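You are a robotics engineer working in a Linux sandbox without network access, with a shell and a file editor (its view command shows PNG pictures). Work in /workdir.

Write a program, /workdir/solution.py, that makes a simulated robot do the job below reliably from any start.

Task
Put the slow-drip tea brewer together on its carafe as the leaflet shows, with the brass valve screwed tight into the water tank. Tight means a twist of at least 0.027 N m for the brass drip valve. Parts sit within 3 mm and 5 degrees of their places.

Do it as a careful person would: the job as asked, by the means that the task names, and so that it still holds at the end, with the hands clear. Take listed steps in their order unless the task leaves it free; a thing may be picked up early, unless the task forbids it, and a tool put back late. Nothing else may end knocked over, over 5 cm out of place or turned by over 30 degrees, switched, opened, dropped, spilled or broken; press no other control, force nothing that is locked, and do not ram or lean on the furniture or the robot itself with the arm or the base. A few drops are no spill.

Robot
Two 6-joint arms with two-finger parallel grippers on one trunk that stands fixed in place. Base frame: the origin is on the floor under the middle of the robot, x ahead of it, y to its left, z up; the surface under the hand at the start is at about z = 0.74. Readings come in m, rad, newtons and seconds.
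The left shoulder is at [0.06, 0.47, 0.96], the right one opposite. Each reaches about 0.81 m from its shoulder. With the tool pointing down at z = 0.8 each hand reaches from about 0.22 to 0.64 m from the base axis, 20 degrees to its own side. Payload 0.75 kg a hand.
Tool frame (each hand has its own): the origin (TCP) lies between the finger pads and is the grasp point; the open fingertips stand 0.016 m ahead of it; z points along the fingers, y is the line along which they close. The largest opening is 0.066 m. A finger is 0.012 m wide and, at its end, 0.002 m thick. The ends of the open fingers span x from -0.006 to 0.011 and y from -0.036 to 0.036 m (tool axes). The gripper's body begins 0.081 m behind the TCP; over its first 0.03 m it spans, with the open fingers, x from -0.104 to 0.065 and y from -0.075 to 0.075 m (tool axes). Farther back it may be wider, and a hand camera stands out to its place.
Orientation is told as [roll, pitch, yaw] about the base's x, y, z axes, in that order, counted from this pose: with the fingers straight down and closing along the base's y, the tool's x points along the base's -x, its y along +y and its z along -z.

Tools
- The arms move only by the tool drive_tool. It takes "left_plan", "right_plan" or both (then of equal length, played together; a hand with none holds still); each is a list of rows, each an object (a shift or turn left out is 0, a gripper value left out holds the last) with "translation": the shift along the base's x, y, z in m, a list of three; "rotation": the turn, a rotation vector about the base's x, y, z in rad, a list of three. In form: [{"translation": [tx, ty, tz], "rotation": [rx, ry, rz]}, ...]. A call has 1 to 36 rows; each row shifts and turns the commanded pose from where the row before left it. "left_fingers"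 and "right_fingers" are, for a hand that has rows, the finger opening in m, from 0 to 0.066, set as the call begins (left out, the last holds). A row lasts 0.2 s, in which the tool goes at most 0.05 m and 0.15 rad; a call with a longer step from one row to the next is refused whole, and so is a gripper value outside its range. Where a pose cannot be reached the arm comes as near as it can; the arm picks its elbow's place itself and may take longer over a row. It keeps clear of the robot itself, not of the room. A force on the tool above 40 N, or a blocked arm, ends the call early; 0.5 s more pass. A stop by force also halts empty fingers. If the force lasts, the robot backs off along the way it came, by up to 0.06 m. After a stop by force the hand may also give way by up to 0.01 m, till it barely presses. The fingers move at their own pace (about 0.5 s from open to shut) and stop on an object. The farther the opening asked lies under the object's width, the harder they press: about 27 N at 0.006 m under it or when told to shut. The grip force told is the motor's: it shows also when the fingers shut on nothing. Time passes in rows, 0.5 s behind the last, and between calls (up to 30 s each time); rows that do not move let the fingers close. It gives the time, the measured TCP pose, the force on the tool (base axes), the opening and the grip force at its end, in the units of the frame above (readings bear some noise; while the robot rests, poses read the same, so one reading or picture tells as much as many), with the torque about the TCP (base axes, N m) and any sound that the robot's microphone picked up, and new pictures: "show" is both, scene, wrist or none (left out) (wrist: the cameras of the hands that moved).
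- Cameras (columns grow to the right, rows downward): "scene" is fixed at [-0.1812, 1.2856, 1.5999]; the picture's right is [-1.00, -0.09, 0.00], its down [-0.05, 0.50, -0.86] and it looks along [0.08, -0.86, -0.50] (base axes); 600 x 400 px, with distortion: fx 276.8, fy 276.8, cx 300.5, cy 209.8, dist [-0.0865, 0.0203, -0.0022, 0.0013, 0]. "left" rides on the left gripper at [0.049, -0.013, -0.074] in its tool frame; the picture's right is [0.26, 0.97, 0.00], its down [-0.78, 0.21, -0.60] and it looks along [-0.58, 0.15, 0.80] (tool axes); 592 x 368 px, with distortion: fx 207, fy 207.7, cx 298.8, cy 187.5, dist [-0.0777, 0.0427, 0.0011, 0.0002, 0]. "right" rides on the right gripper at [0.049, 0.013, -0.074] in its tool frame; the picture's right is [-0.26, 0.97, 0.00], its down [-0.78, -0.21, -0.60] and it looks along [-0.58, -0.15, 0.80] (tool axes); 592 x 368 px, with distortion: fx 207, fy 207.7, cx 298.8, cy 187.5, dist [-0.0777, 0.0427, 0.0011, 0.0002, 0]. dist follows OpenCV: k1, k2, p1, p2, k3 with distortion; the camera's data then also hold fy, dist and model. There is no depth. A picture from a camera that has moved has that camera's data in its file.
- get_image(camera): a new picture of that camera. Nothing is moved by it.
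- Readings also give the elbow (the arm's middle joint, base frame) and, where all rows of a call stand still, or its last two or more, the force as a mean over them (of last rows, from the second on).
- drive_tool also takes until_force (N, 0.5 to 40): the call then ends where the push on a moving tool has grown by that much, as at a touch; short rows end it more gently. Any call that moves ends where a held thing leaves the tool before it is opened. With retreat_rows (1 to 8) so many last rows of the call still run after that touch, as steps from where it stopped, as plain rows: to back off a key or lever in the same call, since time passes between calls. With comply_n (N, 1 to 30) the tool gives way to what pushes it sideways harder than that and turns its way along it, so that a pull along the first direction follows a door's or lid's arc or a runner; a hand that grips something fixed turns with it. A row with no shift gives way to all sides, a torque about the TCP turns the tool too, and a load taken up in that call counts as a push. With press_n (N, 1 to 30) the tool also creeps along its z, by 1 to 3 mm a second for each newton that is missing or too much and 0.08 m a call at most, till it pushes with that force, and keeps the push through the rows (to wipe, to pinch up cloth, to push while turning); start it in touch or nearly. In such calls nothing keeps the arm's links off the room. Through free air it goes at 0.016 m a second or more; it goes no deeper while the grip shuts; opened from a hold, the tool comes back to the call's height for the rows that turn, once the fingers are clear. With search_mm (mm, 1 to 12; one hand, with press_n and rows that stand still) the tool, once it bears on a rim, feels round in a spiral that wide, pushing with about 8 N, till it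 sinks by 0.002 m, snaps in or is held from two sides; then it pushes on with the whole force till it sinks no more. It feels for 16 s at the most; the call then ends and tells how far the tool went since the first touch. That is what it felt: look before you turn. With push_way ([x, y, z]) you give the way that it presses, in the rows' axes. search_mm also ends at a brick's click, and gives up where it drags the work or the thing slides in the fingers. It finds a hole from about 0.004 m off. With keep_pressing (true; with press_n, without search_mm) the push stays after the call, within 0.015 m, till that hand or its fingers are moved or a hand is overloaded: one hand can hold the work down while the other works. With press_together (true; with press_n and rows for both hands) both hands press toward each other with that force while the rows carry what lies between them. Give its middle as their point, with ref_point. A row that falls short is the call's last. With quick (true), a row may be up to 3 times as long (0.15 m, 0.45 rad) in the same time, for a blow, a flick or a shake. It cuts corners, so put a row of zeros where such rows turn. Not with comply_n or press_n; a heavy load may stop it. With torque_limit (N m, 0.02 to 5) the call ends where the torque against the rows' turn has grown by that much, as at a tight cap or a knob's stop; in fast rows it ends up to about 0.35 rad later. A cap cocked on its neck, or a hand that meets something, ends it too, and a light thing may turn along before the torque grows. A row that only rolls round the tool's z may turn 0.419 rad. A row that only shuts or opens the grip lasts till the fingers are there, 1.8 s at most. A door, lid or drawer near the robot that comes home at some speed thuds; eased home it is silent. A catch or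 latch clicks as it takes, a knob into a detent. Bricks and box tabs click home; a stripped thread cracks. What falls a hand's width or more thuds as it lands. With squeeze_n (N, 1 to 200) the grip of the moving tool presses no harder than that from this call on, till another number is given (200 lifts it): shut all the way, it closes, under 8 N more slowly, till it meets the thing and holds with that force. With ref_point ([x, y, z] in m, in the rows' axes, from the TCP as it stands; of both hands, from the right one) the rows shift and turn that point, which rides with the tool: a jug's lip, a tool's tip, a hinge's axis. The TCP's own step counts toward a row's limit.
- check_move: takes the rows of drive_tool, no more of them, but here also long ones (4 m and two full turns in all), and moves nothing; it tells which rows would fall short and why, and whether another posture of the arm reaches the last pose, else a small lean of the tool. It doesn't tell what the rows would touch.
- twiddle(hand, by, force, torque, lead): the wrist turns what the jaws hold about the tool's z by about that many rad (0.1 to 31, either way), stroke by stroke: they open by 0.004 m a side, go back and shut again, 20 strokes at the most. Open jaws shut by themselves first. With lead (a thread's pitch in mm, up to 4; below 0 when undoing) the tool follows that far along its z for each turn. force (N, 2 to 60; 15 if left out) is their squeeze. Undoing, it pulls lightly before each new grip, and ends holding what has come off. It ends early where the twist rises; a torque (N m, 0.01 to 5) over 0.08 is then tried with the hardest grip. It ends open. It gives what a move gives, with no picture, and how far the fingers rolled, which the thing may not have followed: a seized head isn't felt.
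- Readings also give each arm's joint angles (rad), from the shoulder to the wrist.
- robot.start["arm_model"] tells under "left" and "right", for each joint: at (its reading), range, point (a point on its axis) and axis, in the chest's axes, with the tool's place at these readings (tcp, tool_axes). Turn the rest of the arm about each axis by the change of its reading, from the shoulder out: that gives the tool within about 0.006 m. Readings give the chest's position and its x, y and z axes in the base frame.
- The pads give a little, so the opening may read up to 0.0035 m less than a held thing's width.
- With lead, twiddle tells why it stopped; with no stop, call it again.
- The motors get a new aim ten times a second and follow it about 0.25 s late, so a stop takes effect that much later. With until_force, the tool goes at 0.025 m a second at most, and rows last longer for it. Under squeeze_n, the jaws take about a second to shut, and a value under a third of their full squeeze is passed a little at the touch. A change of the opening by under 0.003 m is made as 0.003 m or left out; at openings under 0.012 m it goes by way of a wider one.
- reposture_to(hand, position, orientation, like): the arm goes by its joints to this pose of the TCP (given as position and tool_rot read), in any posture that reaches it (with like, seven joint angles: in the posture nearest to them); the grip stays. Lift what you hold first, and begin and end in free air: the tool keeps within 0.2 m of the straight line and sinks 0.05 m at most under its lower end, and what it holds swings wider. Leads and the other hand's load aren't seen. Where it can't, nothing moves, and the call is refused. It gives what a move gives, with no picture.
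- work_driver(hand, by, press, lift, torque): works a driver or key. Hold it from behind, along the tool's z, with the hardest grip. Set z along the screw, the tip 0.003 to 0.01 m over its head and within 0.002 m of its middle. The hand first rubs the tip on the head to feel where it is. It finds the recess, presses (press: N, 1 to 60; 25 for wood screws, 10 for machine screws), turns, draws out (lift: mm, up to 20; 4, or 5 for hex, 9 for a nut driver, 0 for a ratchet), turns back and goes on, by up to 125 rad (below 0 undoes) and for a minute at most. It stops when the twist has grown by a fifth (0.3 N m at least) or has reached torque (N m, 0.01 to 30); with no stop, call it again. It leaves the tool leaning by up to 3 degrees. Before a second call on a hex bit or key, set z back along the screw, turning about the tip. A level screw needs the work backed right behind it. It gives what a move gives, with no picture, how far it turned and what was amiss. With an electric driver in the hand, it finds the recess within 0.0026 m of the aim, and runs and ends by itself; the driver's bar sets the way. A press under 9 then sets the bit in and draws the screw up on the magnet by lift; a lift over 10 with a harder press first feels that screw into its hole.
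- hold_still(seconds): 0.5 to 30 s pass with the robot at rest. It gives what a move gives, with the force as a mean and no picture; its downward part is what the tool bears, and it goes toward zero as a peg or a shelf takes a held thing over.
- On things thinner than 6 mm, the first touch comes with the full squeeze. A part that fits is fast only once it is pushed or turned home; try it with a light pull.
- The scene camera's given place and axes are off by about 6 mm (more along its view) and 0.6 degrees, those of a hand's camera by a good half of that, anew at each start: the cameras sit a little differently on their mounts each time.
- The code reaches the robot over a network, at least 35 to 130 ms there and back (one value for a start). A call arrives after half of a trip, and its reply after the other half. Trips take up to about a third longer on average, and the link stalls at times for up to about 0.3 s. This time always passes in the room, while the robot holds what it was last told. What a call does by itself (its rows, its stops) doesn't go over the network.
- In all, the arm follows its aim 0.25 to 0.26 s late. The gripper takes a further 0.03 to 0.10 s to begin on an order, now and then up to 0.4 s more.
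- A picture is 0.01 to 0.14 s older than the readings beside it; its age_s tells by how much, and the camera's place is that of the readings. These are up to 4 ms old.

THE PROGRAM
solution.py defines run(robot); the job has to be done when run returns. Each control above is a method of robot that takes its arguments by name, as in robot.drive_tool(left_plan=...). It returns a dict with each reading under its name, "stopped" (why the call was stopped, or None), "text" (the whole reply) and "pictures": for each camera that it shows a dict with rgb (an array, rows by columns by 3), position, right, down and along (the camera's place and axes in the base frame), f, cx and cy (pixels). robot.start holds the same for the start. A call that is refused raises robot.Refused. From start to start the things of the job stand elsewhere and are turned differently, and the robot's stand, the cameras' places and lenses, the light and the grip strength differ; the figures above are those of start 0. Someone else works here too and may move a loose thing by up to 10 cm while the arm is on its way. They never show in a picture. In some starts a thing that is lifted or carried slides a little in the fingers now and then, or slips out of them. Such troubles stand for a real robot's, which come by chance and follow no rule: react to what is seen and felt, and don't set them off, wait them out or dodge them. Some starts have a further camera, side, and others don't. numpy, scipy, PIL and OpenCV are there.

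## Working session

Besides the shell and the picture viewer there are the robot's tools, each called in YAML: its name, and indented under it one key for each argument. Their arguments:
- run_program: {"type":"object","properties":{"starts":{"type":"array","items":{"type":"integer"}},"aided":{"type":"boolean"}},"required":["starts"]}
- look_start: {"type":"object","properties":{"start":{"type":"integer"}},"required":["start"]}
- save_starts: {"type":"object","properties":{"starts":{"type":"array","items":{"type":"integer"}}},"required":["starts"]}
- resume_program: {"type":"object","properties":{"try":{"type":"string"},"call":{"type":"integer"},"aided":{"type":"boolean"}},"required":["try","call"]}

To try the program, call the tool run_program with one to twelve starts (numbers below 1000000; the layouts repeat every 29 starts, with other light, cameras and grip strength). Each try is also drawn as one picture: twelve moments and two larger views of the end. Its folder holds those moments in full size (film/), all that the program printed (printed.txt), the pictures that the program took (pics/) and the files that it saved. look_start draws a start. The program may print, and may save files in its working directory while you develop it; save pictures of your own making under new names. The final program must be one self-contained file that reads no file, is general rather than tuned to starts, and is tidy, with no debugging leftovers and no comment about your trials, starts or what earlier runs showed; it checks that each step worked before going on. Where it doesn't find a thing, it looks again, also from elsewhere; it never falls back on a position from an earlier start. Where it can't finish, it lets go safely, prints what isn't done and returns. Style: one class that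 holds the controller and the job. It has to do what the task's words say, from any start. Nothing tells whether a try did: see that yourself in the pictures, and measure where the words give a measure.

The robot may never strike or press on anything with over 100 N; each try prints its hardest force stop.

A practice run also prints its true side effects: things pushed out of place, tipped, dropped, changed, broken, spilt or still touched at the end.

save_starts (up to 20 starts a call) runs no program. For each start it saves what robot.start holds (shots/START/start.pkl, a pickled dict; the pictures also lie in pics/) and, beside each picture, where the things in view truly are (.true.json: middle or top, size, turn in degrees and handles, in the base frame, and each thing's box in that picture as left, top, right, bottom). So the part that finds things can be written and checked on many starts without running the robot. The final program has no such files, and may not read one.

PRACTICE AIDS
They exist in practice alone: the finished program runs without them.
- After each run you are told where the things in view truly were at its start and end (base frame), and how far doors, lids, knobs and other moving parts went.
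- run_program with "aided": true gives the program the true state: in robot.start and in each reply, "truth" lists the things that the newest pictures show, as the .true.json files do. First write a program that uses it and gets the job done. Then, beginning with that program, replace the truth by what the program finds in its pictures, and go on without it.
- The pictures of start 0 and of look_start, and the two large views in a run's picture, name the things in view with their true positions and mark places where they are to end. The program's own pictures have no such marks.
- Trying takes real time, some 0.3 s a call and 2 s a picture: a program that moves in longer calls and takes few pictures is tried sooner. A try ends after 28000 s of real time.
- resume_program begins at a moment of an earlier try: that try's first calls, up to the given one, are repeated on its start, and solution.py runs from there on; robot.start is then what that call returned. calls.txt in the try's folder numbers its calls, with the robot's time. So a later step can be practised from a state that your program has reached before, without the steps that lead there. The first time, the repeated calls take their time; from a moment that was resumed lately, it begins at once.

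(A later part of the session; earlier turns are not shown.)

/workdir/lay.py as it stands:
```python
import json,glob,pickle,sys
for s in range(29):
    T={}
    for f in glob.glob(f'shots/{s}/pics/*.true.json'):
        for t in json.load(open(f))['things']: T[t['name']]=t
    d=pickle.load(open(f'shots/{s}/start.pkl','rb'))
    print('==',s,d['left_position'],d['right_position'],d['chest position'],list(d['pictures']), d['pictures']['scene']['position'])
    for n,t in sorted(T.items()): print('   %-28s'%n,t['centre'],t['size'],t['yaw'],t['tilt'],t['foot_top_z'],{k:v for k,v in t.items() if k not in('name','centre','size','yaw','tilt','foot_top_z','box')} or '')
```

```bash
cd /workdir; python3 lay.py | tail -n +151
```

```text
   bamboo lid                   [0.547, 0.0, 0.749] [0.058, 0.057, 0.019] 2.0 0 [0.74, 0.759] 
   bamboo valve holder          [0.413, 0.316, 0.751] [0.055, 0.055, 0.022] -68.0 0 [0.74, 0.762] 
   black collar                 [0.316, 0.434, 0.753] [0.058, 0.057, 0.026] -111.0 0 [0.74, 0.766] 
   blue-striped water tank      [0.438, -0.085, 0.775] [0.056, 0.056, 0.07] 109.0 0 [0.74, 0.81] 
   brass drip valve             [0.413, 0.316, 0.803] [0.016, 0.016, 0.104] -68.0 0 [0.751, 0.855] 
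   copper shower plate          [0.341, -0.123, 0.75] [0.056, 0.055, 0.021] 98.0 0 [0.74, 0.761] 
   glass carafe                 [0.386, 0.132, 0.784] [0.121, 0.088, 0.088] -30.0 0 [0.74, 0.828] 
   short glass chamber          [0.521, 0.189, 0.769] [0.056, 0.056, 0.058] 71.0 0 [0.74, 0.798] 
   steel flower basket          [0.543, 0.503, 0.763] [0.056, 0.055, 0.046] 124.0 0 [0.74, 0.786] 
== 16 [0.3601, 0.213, 1.0599] [0.338, -0.1034, 0.9776] [0.0001, 0.0, 0.96] ['scene', 'right', 'left', 'side'] [-0.1245 -0.0111  1.5011]
   bamboo lid                   [0.566, 0.318, 0.749] [0.058, 0.057, 0.019] 172.0 0 [0.74, 0.759] 
   bamboo valve holder          [0.514, 0.178, 0.751] [0.055, 0.055, 0.022] -66.0 0 [0.74, 0.762] 
   black collar                 [0.428, 0.12, 0.753] [0.058, 0.057, 0.026] -174.0 0 [0.74, 0.766] 
   blue-striped water tank      [0.697, -0.192, 0.775] [0.056, 0.056, 0.07] 7.0 0 [0.74, 0.81] 
   brass drip valve             [0.514, 0.178, 0.803] [0.016, 0.016, 0.104] -66.0 0 [0.751, 0.855] 
   copper shower plate          [0.506, -0.273, 0.75] [0.056, 0.055, 0.021] 64.0 0 [0.74, 0.761] 
   glass carafe                 [0.664, 0.189, 0.784] [0.121, 0.088, 0.088] -170.0 0 [0.74, 0.828] 
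   short glass chamber          [0.417, -0.141, 0.769] [0.056, 0.056, 0.058] -107.0 0 [0.74, 0.798] 
   steel flower basket          [0.625, -0.101, 0.763] [0.056, 0.055, 0.046] -120.0 0 [0.74, 0.786] 
== 17 [0.3693, 0.2477, 1.0518] [0.2892, -0.0251, 1.0535] [-0.0001, 0.0001, 0.9602] ['scene', 'right', 'left', 'side'] [-0.2638  1.2991  1.6025]
   bamboo lid                   [0.658, 0.196, 0.749] [0.058, 0.057, 0.019] 167.0 0 [0.74, 0.759] 
   bamboo valve holder          [0.45, 0.326, 0.751] [0.055, 0.055, 0.022] -105.0 0 [0.74, 0.762] 
   black collar                 [0.333, -0.091, 0.753] [0.058, 0.057, 0.026] 117.0 0 [0.74, 0.766] 
   blue-striped water tank      [0.366, -0.221, 0.775] [0.056, 0.056, 0.07] -45.0 0 [0.74, 0.81] 
   brass drip valve             [0.45, 0.326, 0.803] [0.016, 0.016, 0.104] -105.0 0 [0.751, 0.855] 
   copper shower plate          [0.448, -0.027, 0.75] [0.056, 0.055, 0.021] -37.0 0 [0.74, 0.761] 
   glass carafe                 [0.484, 0.096, 0.784] [0.121, 0.088, 0.088] -83.0 0 [0.74, 0.828] 
   short glass chamber          [0.331, 0.19, 0.769] [0.056, 0.056, 0.058] 56.0 0 [0.74, 0.798] 
   steel flower basket          [0.659, 0.101, 0.763] [0.056, 0.055, 0.046] 145.0 0 [0.74, 0.786] 
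== 18 [0.3678, 0.2002, 1.032] [0.3414, -0.0935, 1.0429] [-0.0002, -0.0, 0.9599] ['scene', 'right', 'left', 'side'] [0.2049 1.3412 2.2102]
   bamboo lid                   [0.296, 0.198, 0.749] [0.058, 0.057, 0.019] -13.0 0 [0.74, 0.759] 
   bamboo valve holder          [0.469, 0.431, 0.751] [0.055, 0.055, 0.022] -120.0 0 [0.74, 0.762] 
   black collar                 [0.398, 0.051, 0.753] [0.058, 0.057, 0.026] 107.0 0 [0.74, 0.766] 
   blue-striped water tank      [0.396, 0.221, 0.775] [0.056, 0.056, 0.07] -58.0 0 [0.74, 0.81] 
   brass drip valve             [0.469, 0.431, 0.803] [0.016, 0.016, 0.104] -120.0 0 [0.751, 0.855] 
   copper shower plate          [0.447, -0.145, 0.75] [0.056, 0.055, 0.021] -2.0 0 [0.74, 0.761] 
   glass carafe                 [0.528, 0.212, 0.784] [0.121, 0.088, 0.088] 144.0 0 [0.74, 0.828] 
   leaflet                      [0.773, 0.197, 0.873] [0.42, 0.193, 0.265] -94.0 0 [0.74, 1.005] 
   short glass chamber          [0.339, -0.061, 0.769] [0.056, 0.056, 0.058] -137.0 0 [0.74, 0.798] 
   steel flower basket          [0.489, 0.067, 0.763] [0.056, 0.055, 0.046] -146.0 0 [0.74, 0.786] 
== 19 [0.3954, 0.4266, 1.0386] [0.3518, -0.0431, 1.0227] [-0.0001, -0.0002, 0.9599] ['scene', 'right', 'left'] [-0.1133  1.1624  1.9404]
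   bamboo lid                   [0.531, 0.453, 0.749] [0.058, 0.057, 0.019] -7.0 0 [0.74, 0.759] 
   bamboo valve holder          [0.386, 0.361, 0.751] [0.055, 0.055, 0.022] -63.0 0 [0.74, 0.762] 
   black collar                 [0.432, 0.258, 0.753] [0.058, 0.057, 0.026] 114.0 0 [0.74, 0.766] 
   blue-striped water tank      [0.43, -0.087, 0.775] [0.056, 0.056, 0.07] -51.0 0 [0.74, 0.81] 
   brass drip valve             [0.386, 0.361, 0.803] [0.016, 0.016, 0.104] -63.0 0 [0.751, 0.855] 
   copper shower plate          [0.336, -0.172, 0.75] [0.056, 0.055, 0.021] -45.0 0 [0.74, 0.761] 
   glass carafe                 [0.439, 0.103, 0.784] [0.121, 0.088, 0.088] 48.0 0 [0.74, 0.828] 
   short glass chamber          [0.309, 0.217, 0.769] [0.056, 0.056, 0.058] 69.0 0 [0.74, 0.798] 
== 20 [0.3703, 0.1947, 1.0097] [0.3238, -0.144, 1.0569] [0.0001, -0.0, 0.9599] ['scene', 'right', 'left', 'side'] [0.0319 1.0309 1.7168]
   bamboo lid                   [0.508, 0.202, 0.749] [0.058, 0.057, 0.019] 119.0 0 [0.74, 0.759] 
   bamboo valve holder          [0.345, 0.298, 0.751] [0.055, 0.055, 0.022] -64.0 0 [0.74, 0.762] 
   black collar                 [0.397, 0.02, 0.753] [0.058, 0.057, 0.026] 115.0 0 [0.74, 0.766] 
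   blue-striped water tank      [0.352, -0.122, 0.775] [0.056, 0.056, 0.07] 130.0 0 [0.74, 0.81] 
   brass drip valve             [0.345, 0.298, 0.803] [0.016, 0.016, 0.104] -64.0 0 [0.751, 0.855] 
   copper shower plate          [0.49, -0.217, 0.75] [0.056, 0.055, 0.021] 139.0 0 [0.74, 0.761] 
   glass carafe                 [0.35, 0.154, 0.784] [0.121, 0.088, 0.088] 149.0 0 [0.74, 0.828] 
   short glass chamber          [0.296, -0.289, 0.769] [0.056, 0.056, 0.058] 12.0 0 [0.74, 0.798] 
   steel flower basket          [0.425, 0.388, 0.763] [0.056, 0.055, 0.046] -176.0 0 [0.74, 0.786] 
== 21 [0.2635, 0.1212, 1.0927] [0.3268, -0.1367, 1.0136] [-0.0001, -0.0, 0.9599] ['scene', 'right', 'left', 'side'] [0.7824 0.4361 1.9957]
   bamboo lid                   [0.369, 0.2, 0.749] [0.058, 0.057, 0.019] -105.0 0 [0.74, 0.759] 
   bamboo valve holder          [0.457, 0.223, 0.751] [0.055, 0.055, 0.022] -57.0 0 [0.74, 0.762] 
   black collar                 [0.343, -0.112, 0.753] [0.058, 0.057, 0.026] -3.0 0 [0.74, 0.766] 
   blue-striped water tank      [0.331, -0.293, 0.775] [0.056, 0.056, 0.07] -178.0 0 [0.74, 0.81] 
   brass drip valve             [0.457, 0.223, 0.803] [0.016, 0.016, 0.104] -57.0 0 [0.751, 0.855] 
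   copper shower plate          [0.439, -0.219, 0.75] [0.056, 0.055, 0.021] -21.0 0 [0.74, 0.761] 
   glass carafe                 [0.476, -0.009, 0.784] [0.121, 0.088, 0.088] 67.0 0 [0.74, 0.828] 
   short glass chamber          [0.329, -0.005, 0.769] [0.056, 0.056, 0.058] -79.0 0 [0.74, 0.798] 
   steel flower basket          [0.394, 0.409, 0.763] [0.056, 0.055, 0.046] -67.0 0 [0.74, 0.786] 
== 22 [0.3487, 0.0613, 0.9761] [0.3865, -0.2826, 1.0681] [0.0001, 0.0, 0.9599] ['scene', 'right', 'left', 'side'] [0.818  0.8448 2.0064]
   bamboo lid                   [0.362, 0.118, 0.749] [0.058, 0.057, 0.019] 139.0 0 [0.74, 0.759] 
   bamboo valve holder          [0.442, 0.255, 0.751] [0.055, 0.055, 0.022] -50.0 0 [0.74, 0.762] 
   black collar                 [0.589, 0.226, 0.753] [0.058, 0.057, 0.026] -29.0 0 [0.74, 0.766] 
   blue-striped water tank      [0.437, -0.191, 0.775] [0.056, 0.056, 0.07] -148.0 0 [0.74, 0.81] 
   brass drip valve             [0.442, 0.255, 0.803] [0.016, 0.016, 0.104] -50.0 0 [0.751, 0.855] 
   copper shower plate          [0.319, -0.256, 0.75] [0.056, 0.055, 0.021] -28.0 0 [0.74, 0.761] 
   glass carafe                 [0.606, -0.157, 0.784] [0.121, 0.088, 0.088] -72.0 0 [0.74, 0.828] 
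   short glass chamber          [0.312, -0.137, 0.769] [0.056, 0.056, 0.058] 159.0 0 [0.74, 0.798] 
   steel flower basket          [0.538, 0.01, 0.763] [0.056, 0.055, 0.046] 141.0 0 [0.74, 0.786] 
== 23 [0.4288, 0.2995, 1.049] [0.3484, -0.061, 1.0157] [-0.0002, -0.0001, 0.9601] ['scene', 'right', 'left', 'side'] [-0.1487  0.0356  1.4833]
   bamboo lid                   [0.577, 0.343, 0.749] [0.058, 0.057, 0.019] -83.0 0 [0.74, 0.759] 
   bamboo valve holder          [0.348, 0.256, 0.751] [0.055, 0.055, 0.022] -103.0 0 [0.74, 0.762] 
   black collar                 [0.367, 0.469, 0.753] [0.058, 0.057, 0.026] -71.0 0 [0.74, 0.766] 
   blue-striped water tank      [0.594, 0.041, 0.775] [0.056, 0.056, 0.07] 74.0 0 [0.74, 0.81] 
   brass drip valve             [0.348, 0.256, 0.803] [0.016, 0.016, 0.104] -103.0 0 [0.751, 0.855] 
   copper shower plate          [0.5, -0.041, 0.75] [0.056, 0.055, 0.021] -107.0 0 [0.74, 0.761] 
   glass carafe                 [0.466, 0.179, 0.784] [0.121, 0.088, 0.088] -61.0 0 [0.74, 0.828] 
   short glass chamber          [0.303, 0.014, 0.769] [0.056, 0.056, 0.058] 20.0 0 [0.74, 0.798] 
   steel flower basket          [0.394, 0.361, 0.763] [0.056, 0.055, 0.046] 150.0 0 [0.74, 0.786] 
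== 24 [0.3516, 0.045, 1.0224] [0.3743, -0.2949, 1.0749] [-0.0, -0.0, 0.96] ['scene', 'right', 'left', 'side'] [-0.3468  1.1195  1.8203]
   bamboo lid                   [0.467, 0.309, 0.749] [0.058, 0.057, 0.019] 9.0 0 [0.74, 0.759] 
   bamboo valve holder          [0.333, 0.158, 0.751] [0.055, 0.055, 0.022] -112.0 0 [0.74, 0.762] 
   black collar                 [0.323, -0.146, 0.753] [0.058, 0.057, 0.026] 129.0 0 [0.74, 0.766] 
   blue-striped water tank      [0.417, -0.129, 0.775] [0.056, 0.056, 0.07] -15.0 0 [0.74, 0.81] 
   brass drip valve             [0.333, 0.158, 0.803] [0.016, 0.016, 0.104] -112.0 0 [0.751, 0.855] 
   copper shower plate          [0.547, -0.35, 0.75] [0.056, 0.055, 0.021] -58.0 0 [0.74, 0.761] 
   glass carafe                 [0.418, -0.345, 0.784] [0.121, 0.088, 0.088] 11.0 0 [0.74, 0.828] 
   short glass chamber          [0.479, 0.014, 0.769] [0.056, 0.056, 0.058] -159.0 0 [0.74, 0.798] 
   steel flower basket          [0.317, 0.026, 0.763] [0.056, 0.055, 0.046] -34.0 0 [0.74, 0.786] 
== 25 [0.4163, 0.3357, 1.0387] [0.35, -0.0537, 0.9974] [0.0001, 0.0002, 0.9601] ['scene', 'right', 'left', 'side'] [0.5613 0.8093 1.9756]
   bamboo lid                   [0.646, 0.426, 0.749] [0.058, 0.057, 0.019] -38.0 0 [0.74, 0.759] 
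   bamboo valve holder          [0.563, 0.41, 0.751] [0.055, 0.055, 0.022] -90.0 0 [0.74, 0.762] 
   black collar                 [0.359, 0.016, 0.753] [0.058, 0.057, 0.026] 169.0 0 [0.74, 0.766] 
   blue-striped water tank      [0.669, -0.116, 0.775] [0.056, 0.056, 0.07] 40.0 0 [0.74, 0.81] 
   brass drip valve             [0.563, 0.41, 0.803] [0.016, 0.016, 0.104] -90.0 0 [0.751, 0.855] 
   copper shower plate          [0.439, -0.178, 0.75] [0.056, 0.055, 0.021] 37.0 0 [0.74, 0.761] 
   glass carafe                 [0.567, 0.05, 0.784] [0.121, 0.088, 0.088] 145.0 0 [0.74, 0.828] 
   short glass chamber          [0.368, 0.178, 0.769] [0.056, 0.056, 0.058] -160.0 0 [0.74, 0.798] 
   steel flower basket          [0.533, 0.267, 0.763] [0.056, 0.055, 0.046] -24.0 0 [0.74, 0.786] 
== 26 [0.336, 0.1118, 1.0352] [0.3126, -0.1672, 1.0832] [0.0, -0.0002, 0.96] ['scene', 'right', 'left', 'side'] [-0.132  -0.0089  1.4908]
   bamboo lid                   [0.631, 0.312, 0.749] [0.058, 0.057, 0.019] 22.0 0 [0.74, 0.759] 
   bamboo valve holder          [0.337, 0.222, 0.751] [0.055, 0.055, 0.022] -93.0 0 [0.74, 0.762] 
   black collar                 [0.542, 0.176, 0.753] [0.058, 0.057, 0.026] 161.0 0 [0.74, 0.766] 
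   blue-striped water tank      [0.357, -0.178, 0.775] [0.056, 0.056, 0.07] 45.0 0 [0.74, 0.81] 
   brass drip valve             [0.337, 0.222, 0.803] [0.016, 0.016, 0.104] -93.0 0 [0.751, 0.855] 
   copper shower plate          [0.607, -0.192, 0.75] [0.056, 0.055, 0.021] 67.0 0 [0.74, 0.761] 
   glass carafe                 [0.454, -0.026, 0.784] [0.121, 0.088, 0.088] 35.0 0 [0.74, 0.828] 
   short glass chamber          [0.325, -0.332, 0.769] [0.056, 0.056, 0.058] -94.0 0 [0.74, 0.798] 
   steel flower basket          [0.454, -0.144, 0.763] [0.056, 0.055, 0.046] -7.0 0 [0.74, 0.786] 
== 27 [0.3552, 0.2213, 1.022] [0.3449, -0.0805, 1.0121] [0.0, -0.0, 0.9601] ['scene', 'right', 'left', 'side'] [-0.125   0.0049  1.4998]
   bamboo lid                   [0.527, 0.253, 0.749] [0.058, 0.057, 0.019] -73.0 0 [0.74, 0.759] 
   bamboo valve holder          [0.512, 0.4, 0.751] [0.055, 0.055, 0.022] -81.0 0 [0.74, 0.762] 
   black collar                 [0.407, 0.216, 0.753] [0.058, 0.057, 0.026] 92.0 0 [0.74, 0.766] 
   blue-striped water tank      [0.423, -0.281, 0.775] [0.056, 0.056, 0.07] 42.0 0 [0.74, 0.81] 
   brass drip valve             [0.512, 0.4, 0.803] [0.016, 0.016, 0.104] -81.0 0 [0.751, 0.855] 
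   copper shower plate          [0.527, 0.139, 0.75] [0.056, 0.055, 0.021] 41.0 0 [0.74, 0.761] 
   glass carafe                 [0.596, -0.085, 0.784] [0.121, 0.088, 0.088] 98.0 0 [0.74, 0.828] 
   short glass chamber          [0.352, 0.118, 0.769] [0.056, 0.056, 0.058] -18.0 0 [0.74, 0.798] 
   steel flower basket          [0.705, 0.26, 0.763] [0.056, 0.055, 0.046] -55.0 0 [0.74, 0.786] 
== 28 [0.3449, 0.0803, 0.9767] [0.3057, -0.1796, 1.0696] [-0.0001, 0.0, 0.9599] ['scene', 'right', 'left', 'side'] [0.6356 0.7614 1.455 ]
   bamboo lid                   [0.565, 0.114, 0.749] [0.058, 0.057, 0.019] 0.0 0 [0.74, 0.759] 
   bamboo valve holder          [0.468, 0.282, 0.751] [0.055, 0.055, 0.022] -126.0 0 [0.74, 0.762] 
   black collar                 [0.421, -0.009, 0.753] [0.058, 0.057, 0.026] 159.0 0 [0.74, 0.766] 
   blue-striped water tank      [0.478, -0.267, 0.775] [0.056, 0.056, 0.07] 92.0 0 [0.74, 0.81] 
   brass drip valve             [0.468, 0.282, 0.803] [0.016, 0.016, 0.104] -126.0 0 [0.751, 0.855] 
   copper shower plate          [0.417, -0.118, 0.75] [0.056, 0.055, 0.021] 94.0 0 [0.74, 0.761] 
   glass carafe                 [0.585, -0.141, 0.784] [0.121, 0.088, 0.088] 61.0 0 [0.74, 0.828] 
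   short glass chamber          [0.315, -0.136, 0.769] [0.056, 0.056, 0.058] 115.0 0 [0.74, 0.798] 
   steel flower basket          [0.569, 0.322, 0.763] [0.056, 0.055, 0.046] 44.0 0 [0.74, 0.786] 
```

```bash
cd /workdir; mkdir -p dev; cat > dev/base.py <<'E'
import numpy as np, cv2, pickle, os, time
from scipy.spatial.transform import Rotation as Rot
R0 = np.diag([-1., 1., -1.])
def rpy2R(r): return Rot.from_euler('xyz', r).as_matrix() @ R0
def R2rpy(R): return Rot.from_matrix(R @ R0).as_euler('xyz')
class Base:
    def __init__(s, robot):
        s.robot = robot; s.last = robot.start; s.log=[]
        s.cmd = {h: s.pose(h) for h in ('left', 'right')}
    def pose(s, h):
        return np.array(s.last[h + '_position']), rpy2R(s.last[h + '_tool_rot'])
    def rows(s, h, p, R, step=0.04, ang=0.12):
        p0, Ra = s.cmd[h]
        rv = Rot.from_matrix(R @ Ra.T).as_rotvec(); d = p - p0
        n = int(max(1, np.ceil(np.linalg.norm(d) / step), np.ceil(np.linalg.norm(rv) / ang)))
        return [{'translation': (d / n).tolist(), 'rotation': (rv / n).tolist()}] * n
    def go(s, h, p, R=None, fingers=None, step=0.04, ang=0.12, **kw):
        p = np.array(p, float); R = s.cmd[h][1] if R is None else R
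        rows = s.rows(h, p, R, step, ang)
        while rows:
            a = {h + '_plan': rows[:36]}; rows = rows[36:]
            if fingers is not None: a[h + '_fingers'] = fingers
            s.last = s.robot.drive_tool(**a, **kw)
        s.cmd[h] = (p, R)
        q, Q = s.pose(h)
        print('go', h, p.round(4), 'err', ((q - p) * 1000).round(1), np.degrees(Rot.from_matrix(Q @ R.T).as_rotvec()).round(2), 'F', s.last[h + '_ft_force'], 'gap', s.last[h + '_finger_gap'], s.last['stopped'])
        return s.last
    def snap(s, cam, tag=''):
        r = s.robot.get_image(camera=cam)
        s.log.append((tag, cam, r, s.last)); return r
    def save(s, name='log.pkl'):
        pickle.dump(s.log, open(name, 'wb'))
E
cat > dev/e1.py <<'E'
def run(robot):
    b = Base(robot)
    print(os.getcwd(), os.listdir('.'))
    print(robot.start.keys()); print(robot.start['truth'])
    print([m for m in dir(robot) if not m.startswith('_')])
    R = rpy2R([0, -0.5, -0.2])
    for p in ([0.5,0.2,1.1],[0.58,0.3,1.05],[0.58,0.2,1.05],[0.58,0.1,1.05],[0.6,0.3,0.96],[0.6,0.2,0.96],[0.6,0.1,0.96]):
        r=b.go('left', p, R)
        r=b.snap('left')
    print(r.keys(), r['text'], r.get('truth'))
    b.save()
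E
cat dev/base.py dev/e1.py > solution.py
```

```text
(no output)
```

run_program:
  starts: [0]
  aided: true

```text
start 0: the program ran to its end; ended at 11 s after 14 calls; force stops 0; side effects: none; picture: runs/004_start0/film.png
truly, at the start (base frame, m): glass carafe middle [0.555, 0.169, 0.784], turned -106.0 degrees; black collar middle [0.411, 0.217, 0.753], turned -151.0 degrees; short glass chamber middle [0.583, 0.038, 0.769], turned 36.0 degrees; steel flower basket middle [0.52, 0.415, 0.763], turned -77.0 degrees; copper shower plate middle [0.292, -0.128, 0.75], turned -135.0 degrees; blue-striped water tank middle [0.343, -0.025, 0.775], turned 90.0 degrees; bamboo lid middle [0.289, 0.131, 0.749], turned -120.0 degrees; brass drip valve middle [0.314, 0.324, 0.803], turned -59.0 degrees; bamboo valve holder middle [0.314, 0.324, 0.751], turned -59.0 degrees
truly, at the end (base frame, m): glass carafe middle [0.555, 0.169, 0.784], turned -106.0 degrees; black collar middle [0.411, 0.217, 0.753], turned -151.0 degrees; short glass chamber middle [0.583, 0.038, 0.769], turned 36.0 degrees; steel flower basket middle [0.52, 0.415, 0.763], turned -77.0 degrees; copper shower plate middle [0.292, -0.128, 0.75], turned -135.0 degrees; blue-striped water tank middle [0.343, -0.025, 0.775], turned 90.0 degrees; bamboo lid middle [0.289, 0.131, 0.749], turned -120.0 degrees; brass drip valve middle [0.314, 0.324, 0.803], turned -59.0 degrees; leaflet middle [0.75, 0.159, 0.873], turned -88.0 degrees; bamboo valve holder middle [0.314, 0.324, 0.751], turned -59.0 degrees
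16, 0.104], 'yaw': -59.0, 'tilt': 0, 'foot_top_z': [0.751, 0.855]}, {'name': 'bamboo valve holder', 'centre': [0.314, 0.324, 0.751], 'size': [0.055, 0.055, 0.022], 'yaw': -59.0, 'tilt': 0, 'foot_top_z': [0.74, 0.762]}]
['Refused', 'start']
go left [0.5 0.2 1.1] err [-3.6  1.7 -1.9] [-0.4   0.84 -0.07] F [-12.0, 9.4, -5.3] gap 0.0659 None
go left [0.58 0.3  1.05] err [-4.1  0.4  2.6] [-0.41 -0.27 -0.02] F [1.0, -0.7, 6.4] gap 0.0659 None
go left [0.58 0.2  1.05] err [-2.3  1.6 -3.7] [-0.31  0.24 -0.13] F [-16.5, 10.1, -6.8] gap 0.0659 None
go left [0.58 0.1  1.05] err [ 0.8 11.7 -6.5] [0.   0.53 0.  ] F [-8.3, 8.0, -1.1] gap 0.0659 None
go left [0.6  0.3  0.96] err [ -1.3   8.2 -20.5] [ 0.32  2.1  -0.11] F [18.4, -5.5, -0.5] gap 0.0659 None
go left [0.6  0.2  0.96] err [-4.2 13.4 -4.2] [-0.41  0.26 -0.19] F [-15.3, 8.1, -3.2] gap 0.0659 None
go left [0.6  0.1  0.96] err [-6.4 14.8 -4. ] [-0.21  0.22 -0.19] F [-18.6, 15.0, -3.8] gap 0.0659 None
dict_keys(['stopped', 'text', 'taken', 'truth', 'pictures']) taken [{'name': 'glass carafe', 'centre': [0.555, 0.169, 0.784], 'size': [0.121, 0.088, 0.088], 'yaw': -106.0, 'tilt': 0, 'foot_top_z': [0.74, 0.828]}, {'name': 'black collar', 'centre': [0.411, 0.217, 0.753], 'size': [0.058, 0.057, 0.026], 'yaw': -151.0, 'tilt': 0, 'foot_top_z': [0.74, 0.766]}, {'name': 'short glass chamber', 'centre': [0.583, 0.038, 0.769], 'size': [0.056, 0.056, 0.058], 'yaw': 36.0, 'tilt': 0, 'foot_top_z': [0.74, 0.798]}, {'name': 'steel flower basket', 'centre': [0.52, 0.415, 0.763], 'size': [0.056, 0.055, 0.046], 'yaw': -77.0, 'tilt': 0, 'foot_top_z': [0.74, 0.786]}, {'name': 'copper shower plate', 'centre': [0.292, -0.128, 0.75], 'size': [0.056, 0.055, 0.021], 'yaw': -135.0, 'tilt': 0, 'foot_top_z': [0.74, 0.761]}, {'name': 'blue-striped water tank',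 'centre': [0.343, -0.025, 0.775], 'size': [0.056, 0.056, 0.07], 'yaw': 90.0, 'tilt': 0, 'foot_top_z': [0.74, 0.81]}, {'name': 'bamboo lid', 'centre': [0.289, 0.131, 0.749], 'size': [0.058, 0.057, 0.019], 'yaw': -120.0, 'tilt': 0, 'foot_top_z': [0.74, 0.759]}, {'name': 'brass drip valve', 'centre': [0.314, 0.324, 0.803], 'size': [0.016, 0.016, 0.104], 'yaw': -59.0, 'tilt': 0, 'foot_top_z': [0.751, 0.855]}, {'name': 'leaflet', 'centre': [0.75, 0.159, 0.873], 'size': [0.42, 0.193, 0.265], 'yaw': -88.0, 'tilt': 0, 'foot_top_z': [0.74, 1.005]}, {'name': 'bamboo valve holder', 'centre': [0.314, 0.324, 0.751], 'size': [0.055, 0.055, 0.022], 'yaw': -59.0, 'tilt': 0, 'foot_top_z': [0.74, 0.762]}]
```

```bash
cd /workdir; ls -R runs/004_start0 | head -50; head -c 600 runs/004_start0/printed.txt; echo; cat runs/004_start0/calls.txt | cut -c1-250
```

```text
runs/004_start0:
calls.txt
film
film.png
log.pkl
pics
printed.txt
solution.py

runs/004_start0/film:
00_0s.png
01_0s.png
02_0s.png
03_6s.png
04_6s.png
05_6s.png
06_6s.png
07_6s.png
08_6s.png
09_11s.png
10_11s.png
11_11s.png

runs/004_start0/pics:
000_left.json
000_left.png
000_right.json
000_right.png
000_scene.json
000_scene.png
002_left.json
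002_left.png
004_left.json
004_left.png
006_left.json
006_left.png
009_left.json
009_left.png
011_left.json
011_left.png
013_left.json
013_left.png
015_left.json
015_left.png
/workdir/runs/004_start0 ['.link', 'solution.py', 'printed.txt', 'pics']
dict_keys(['stopped', 'text', 'time', 'left_position', 'left_tool_rot', 'left_ft_force', 'left_moment', 'left_finger_gap', 'left_grip_force', 'left_joint angles', 'left_elbow', 'right_position', 'right_tool_rot', 'right_ft_force', 'right_moment', 'right_finger_gap', 'right_grip_force', 'right_joint angles', 'right_elbow', 'chest position', 'chest axes', 'truth', 'pictures', 'arm_model'])
[{'name': 'glass carafe', 'centre': [0.555, 0.169, 0.784], 'size': [0.121, 0.088, 0.088], 'yaw': -106.0, 'tilt': 0, 'foot_top_z': [0.74,
1 1.6 s drive_tool
2 1.7 s get_image
3 3.1 s drive_tool
4 3.2 s get_image
5 4.4 s drive_tool
6 4.5 s get_image
7 6.0 s drive_tool
8 6.0 s get_image
9 8.0 s drive_tool
10 8.0 s get_image
11 9.2 s drive_tool
12 9.3 s get_image
13 10.5 s drive_tool
14 10.6 s get_image
```

View /workdir/runs/004_start0/film.png

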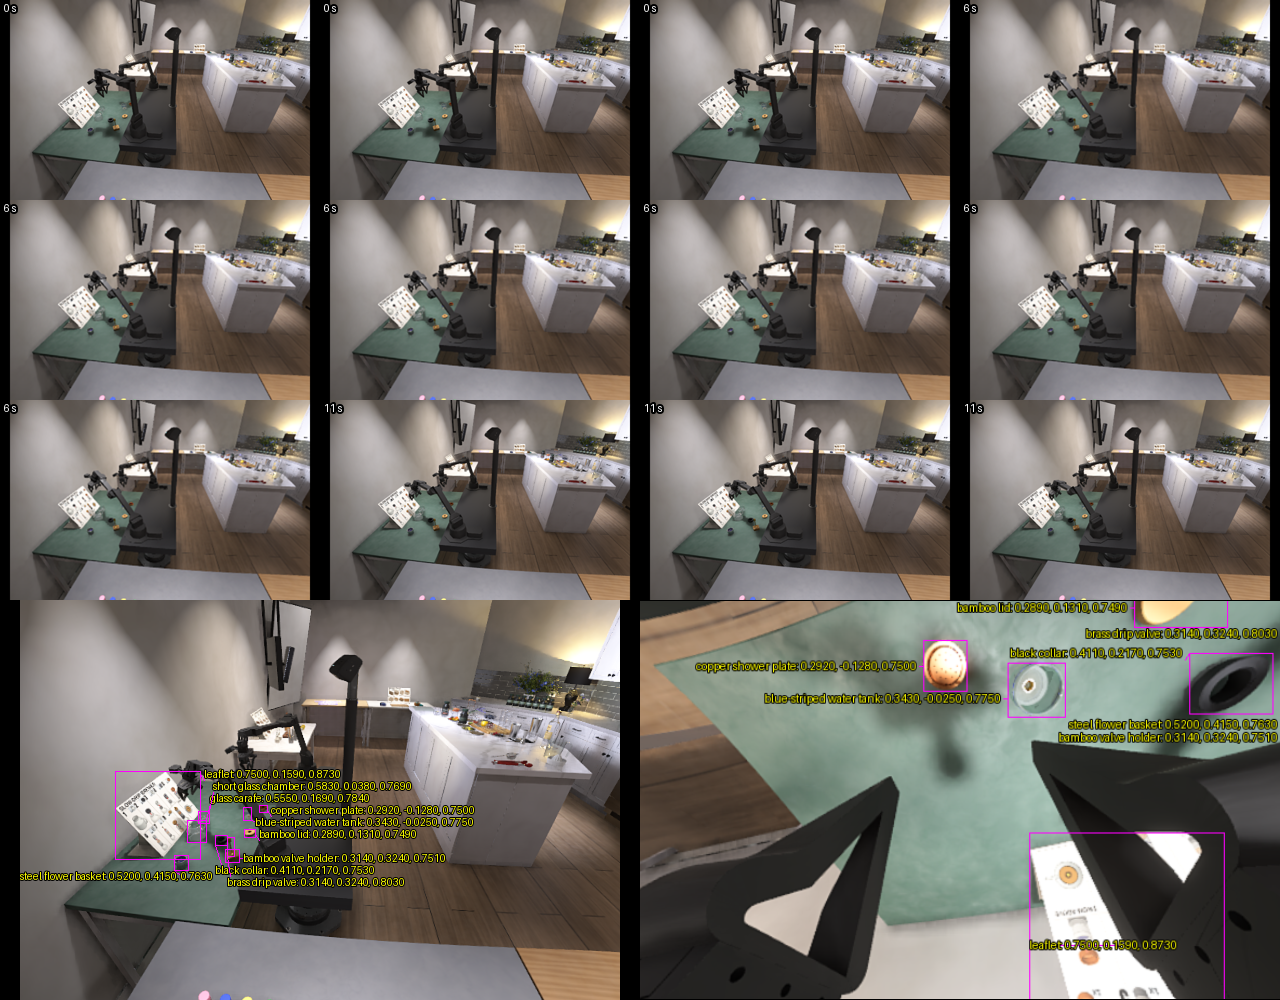

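```bash
cd /workdir; cat > dev/mont.py <<'E'
import sys,cv2,numpy as np
def mont(ims,cols,out,scale=1):
    h=max(i.shape[0] for i in ims); w=max(i.shape[1] for i in ims)
    rows=-(-len(ims)//cols); M=np.zeros((rows*h,cols*w,3),np.uint8)
    for k,i in enumerate(ims): M[k//cols*h:k//cols*h+i.shape[0],k%cols*w:k%cols*w+i.shape[1]]=i
    if scale!=1: M=cv2.resize(M,None,fx=scale,fy=scale,interpolation=cv2.INTER_CUBIC if scale>1 else cv2.INTER_AREA)
    cv2.imwrite(out,M)
if __name__=='__main__':
    out,cols,scale,rot=sys.argv[1],int(sys.argv[2]),float(sys.argv[3]),int(sys.argv[4])
    ims=[cv2.imread(f) for f in sys.argv[5:]]
    if rot: ims=[i[::-1,::-1].copy() for i in ims]
    for i,f in zip(ims,sys.argv[5:]): cv2.putText(i,f.split('/')[-1][:-4],(3,14),0,0.5,(0,255,255),1)
    mont(ims,cols,out,scale)
E
python3 dev/mont.py pics/a.png 3 1 1 runs/004_start0/pics/0{04,06,09,11,13,15}_left.png
```

```text
(no output)
```

View /workdir/pics/a.png

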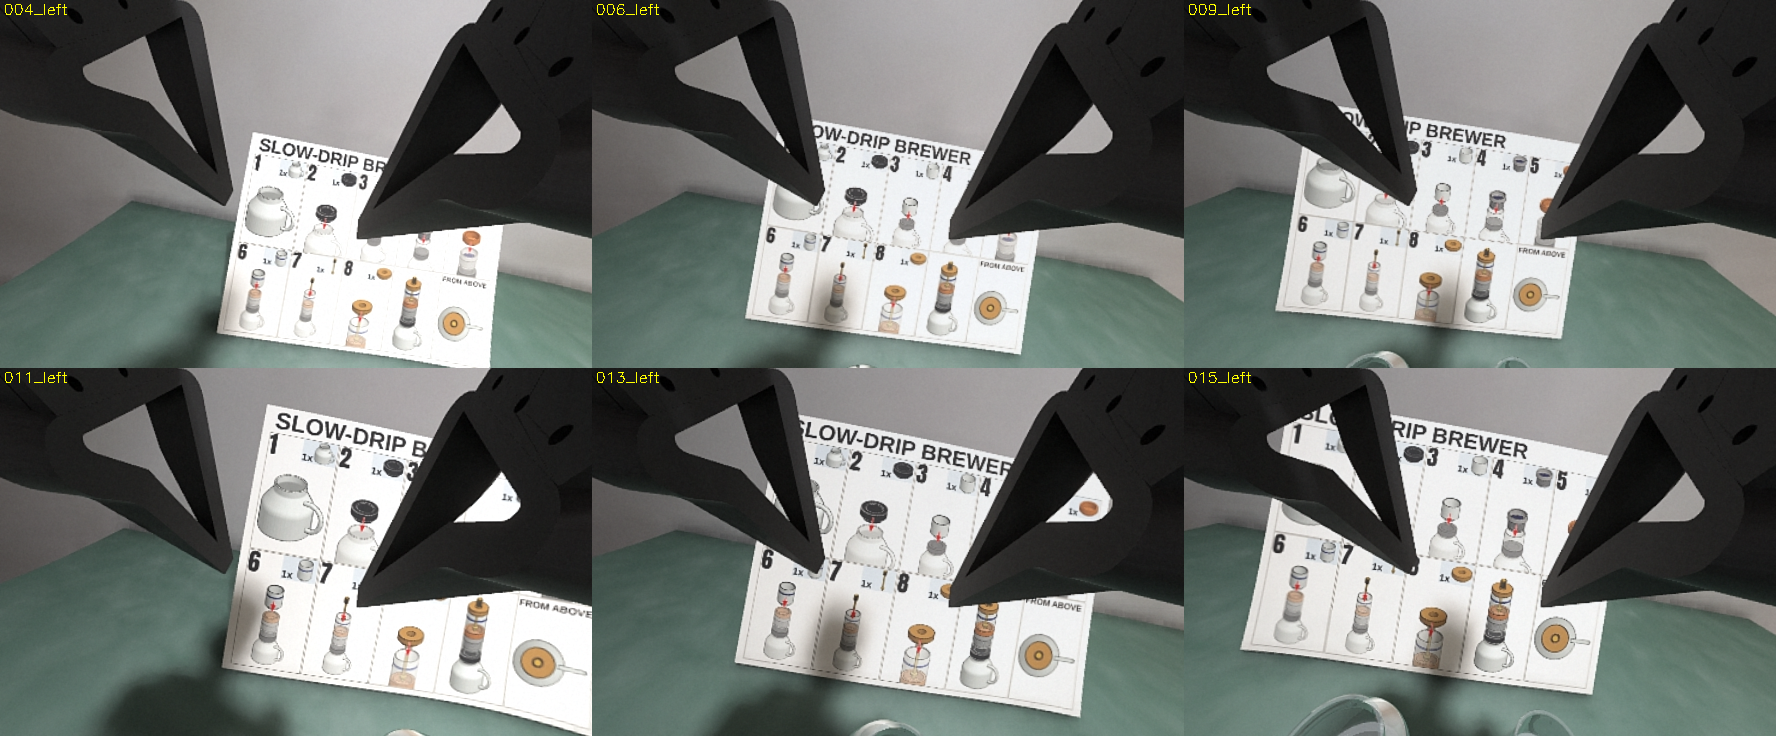

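```bash
cd /workdir; python3 -c "
import cv2,numpy as np
a=cv2.imread('runs/004_start0/pics/015_left.png')[::-1,::-1][50:340,50:440]
b=cv2.imread('runs/004_start0/pics/011_left.png')[::-1,::-1][50:340,202:592]
cv2.imwrite('pics/a.png',cv2.resize(np.hstack([a,b]),None,fx=2.5,fy=2.5,interpolation=cv2.INTER_LANCZOS4))"
```

```text
(no output)
```

View /workdir/pics/a.png

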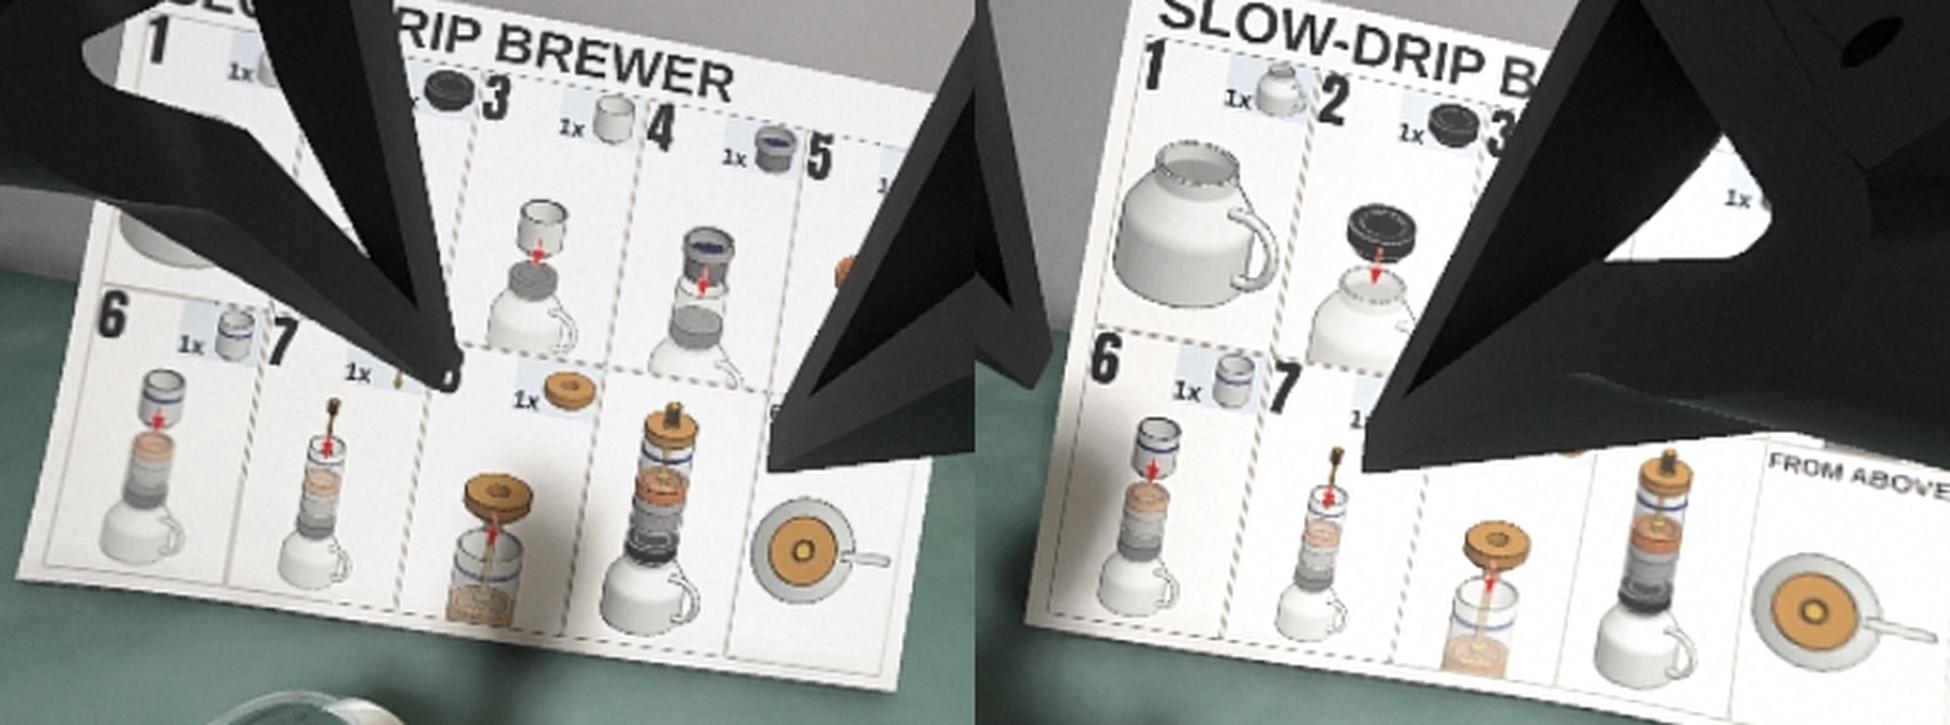

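```bash
cd /workdir; cat > dev/e2.py <<'E'
def run(robot):
    b = Base(robot)
    T={t['name']:np.array(t['centre']) for t in robot.start['truth']}
    for n,c in T.items():
        if n in('leaflet','bamboo valve holder'): continue
        h='left' if c[1]>0.0 else 'right'
        o='right' if h=='left' else 'left'
        sg=1 if h=='left' else -1
        b.go(o,[0.3,-sg*0.42,1.05],rpy2R([0,0,0]))
        sh=np.array([0.06,sg*0.47]); yaw=np.arctan2(*(c[:2]-sh)[::-1]); u=np.array([np.cos(yaw),np.sin(yaw),0])
        top={'glass carafe':0.83,'brass drip valve':0.86}.get(n,2*c[2]-0.74)
        b.go(h,b.cmd[h][0]*[1,1,0]+[0,0,0.97])
        b.go(h,[c[0],c[1],0.97],rpy2R([0,0,yaw]))
        b.go(h,[c[0],c[1],top+0.05],rpy2R([0,0,yaw])); b.snap(h,n)
        b.go(h,np.array([c[0],c[1],top+0.05])-0.04*u,rpy2R([0,0,yaw])); b.snap(h,n)
        b.go(h,np.array([c[0],c[1],0.9])-0.03*u,rpy2R([0,-0.5,yaw])); b.snap(h,n)
        b.go(h,[c[0],c[1],0.97],rpy2R([0,0,yaw]))
    b.save()
E
cat dev/base.py dev/e2.py > solution.py
```

```text
(no output)
```

run_program:
  starts: [0]
  aided: true

```text
start 0: the program ran to its end; ended at 80 s after 80 calls; force stops 0; side effects: none; picture: runs/005_start0/film.png
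truly, at the start (base frame, m): glass carafe middle [0.555, 0.169, 0.784], turned -106.0 degrees; black collar middle [0.411, 0.217, 0.753], turned -151.0 degrees; short glass chamber middle [0.583, 0.038, 0.769], turned 36.0 degrees; steel flower basket middle [0.52, 0.415, 0.763], turned -77.0 degrees; copper shower plate middle [0.292, -0.128, 0.75], turned -135.0 degrees; blue-striped water tank middle [0.343, -0.025, 0.775], turned 90.0 degrees; bamboo lid middle [0.289, 0.131, 0.749], turned -120.0 degrees; brass drip valve middle [0.314, 0.324, 0.803], turned -59.0 degrees; bamboo valve holder middle [0.314, 0.324, 0.751], turned -59.0 degrees
truly, at the end (base frame, m): glass carafe middle [0.555, 0.169, 0.784], turned -106.0 degrees; black collar middle [0.411, 0.217, 0.753], turned -151.0 degrees; short glass chamber middle [0.583, 0.038, 0.769], turned 36.0 degrees; steel flower basket middle [0.52, 0.415, 0.763], turned -77.0 degrees; copper shower plate middle [0.292, -0.128, 0.75], turned -135.0 degrees; blue-striped water tank middle [0.343, -0.025, 0.775], turned 90.0 degrees; bamboo lid middle [0.289, 0.131, 0.749], turned -120.0 degrees; brass drip valve middle [0.314, 0.324, 0.803], turned -59.0 degrees; bamboo valve holder middle [0.314, 0.324, 0.751], turned -59.0 degrees
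6] gap 0.0659 None
go right [ 0.2752 -0.1528  0.9   ] err [-1.7 -0.6 -2.2] [-0.5   1.31  0.79] F [7.4, 9.8, -2.4] gap 0.0659 None
go right [ 0.292 -0.128  0.97 ] err [-1.9 -3.4  3.1] [0.91 0.84 0.02] F [-7.2, -11.9, -3.1] gap 0.0659 None
go left [0.3  0.42 1.05] err [-79.2  78.8   1.7] [-0.46  0.1   2.92] F [6.1, 0.2, 1.4] gap 0.0659 None
go right [ 0.292 -0.128  0.97 ] err [-1.6 -3.   3.8] [0.58 1.06 0.01] F [-7.3, -10.9, -4.0] gap 0.0659 None
go right [ 0.343 -0.025  0.97 ] err [ 0.2 -4.2  1.7] [ 0.25  1.13 -0.02] F [-10.3, -18.0, -5.4] gap 0.0659 None
go right [ 0.343 -0.025  0.86 ] err [ 1.  -2.3  8. ] [ 0.68  0.85 -0.36] F [2.5, 2.6, 4.5] gap 0.0659 None
go right [ 0.3215 -0.0588  0.86  ] err [ -1.3  -3.4 -11.4] [-1.07  1.84 -0.27] F [10.1, 14.6, -2.7] gap 0.0659 None
go right [ 0.3269 -0.0503  0.9   ] err [-1.3 -1.6 -9.4] [-1.22  1.92  0.6 ] F [7.6, 13.3, -1.1] gap 0.0659 None
go right [ 0.343 -0.025  0.97 ] err [ 0.4 -1.2  1.7] [0.42 0.88 0.26] F [-11.4, -17.8, -4.8] gap 0.0659 None
go right [ 0.3  -0.42  1.05] err [3.2 4.4 5.3] [0.69 0.29 0.28] F [10.3, 3.0, 4.7] gap 0.0659 None
go left [0.3  0.42 0.97] err [-81.6  80.6   9.5] [-0.38 -0.98  3.03] F [-1.7, -0.9, 5.6] gap 0.0659 None
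go left [0.289 0.131 0.97 ] err [-81.8  84.6   2.7] [-0.24  0.33  3.65] F [-4.4, 8.0, -2.0] gap 0.0659 None
go left [0.289 0.131 0.808] err [-80.9  78.5  46.2] [-0.79 -0.08  3.25] F [0.4, -1.5, 5.9] gap 0.0659 None
go left [0.2666 0.1641 0.808 ] err [-58.5  45.8  45.7] [-0.79 -0.08  3.25] F [-0.2, -0.8, 6.7] gap 0.0659 None
go left [0.2722 0.1559 0.9   ] err [-57.5  46.   37.7] [-0.39  2.02  2.47] F [6.4, -9.4, -0.5] gap 0.0659 None
go left [0.289 0.131 0.97 ] err [-59.6  47.3  40.9] [-0.65  0.03  2.85] F [-5.2, 8.2, -4.4] gap 0.0659 None
go right [ 0.3  -0.42  1.05] err [1.6 1.8 4.6] [0.69 0.52 0.11] F [5.7, 1.1, 0.7] gap 0.0659 None
go left [0.289 0.131 0.97 ] err [-59.   47.   41.8] [-0.47  0.16  2.85] F [-4.4, 6.5, -3.7] gap 0.0659 None
go left [0.314 0.324 0.97 ] err [-54.2  41.3  40.3] [-0.35  0.19  2.67] F [7.8, -6.0, 2.2] gap 0.0659 None
go left [0.314 0.324 0.91 ] err [-56.3  44.1  48.2] [-0.97 -0.71  2.9 ] F [-1.0, -0.4, 5.4] gap 0.0659 None
go left [0.2793 0.3439 0.91  ] err [-54.5  44.   43.3] [-0.54  0.09  2.9 ] F [8.4, -5.3, 0.2] gap 0.0659 None
go left [0.288 0.339 0.9  ] err [-58.1  45.3  42.2] [-1.37  1.39  2.18] F [7.0, -5.1, 3.2] gap 0.0659 None
go left [0.314 0.324 0.97 ] err [-59.5  47.2  41.5] [-0.93 -0.28  2.9 ] F [-6.6, 5.0, -5.0] gap 0.0659 None
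```

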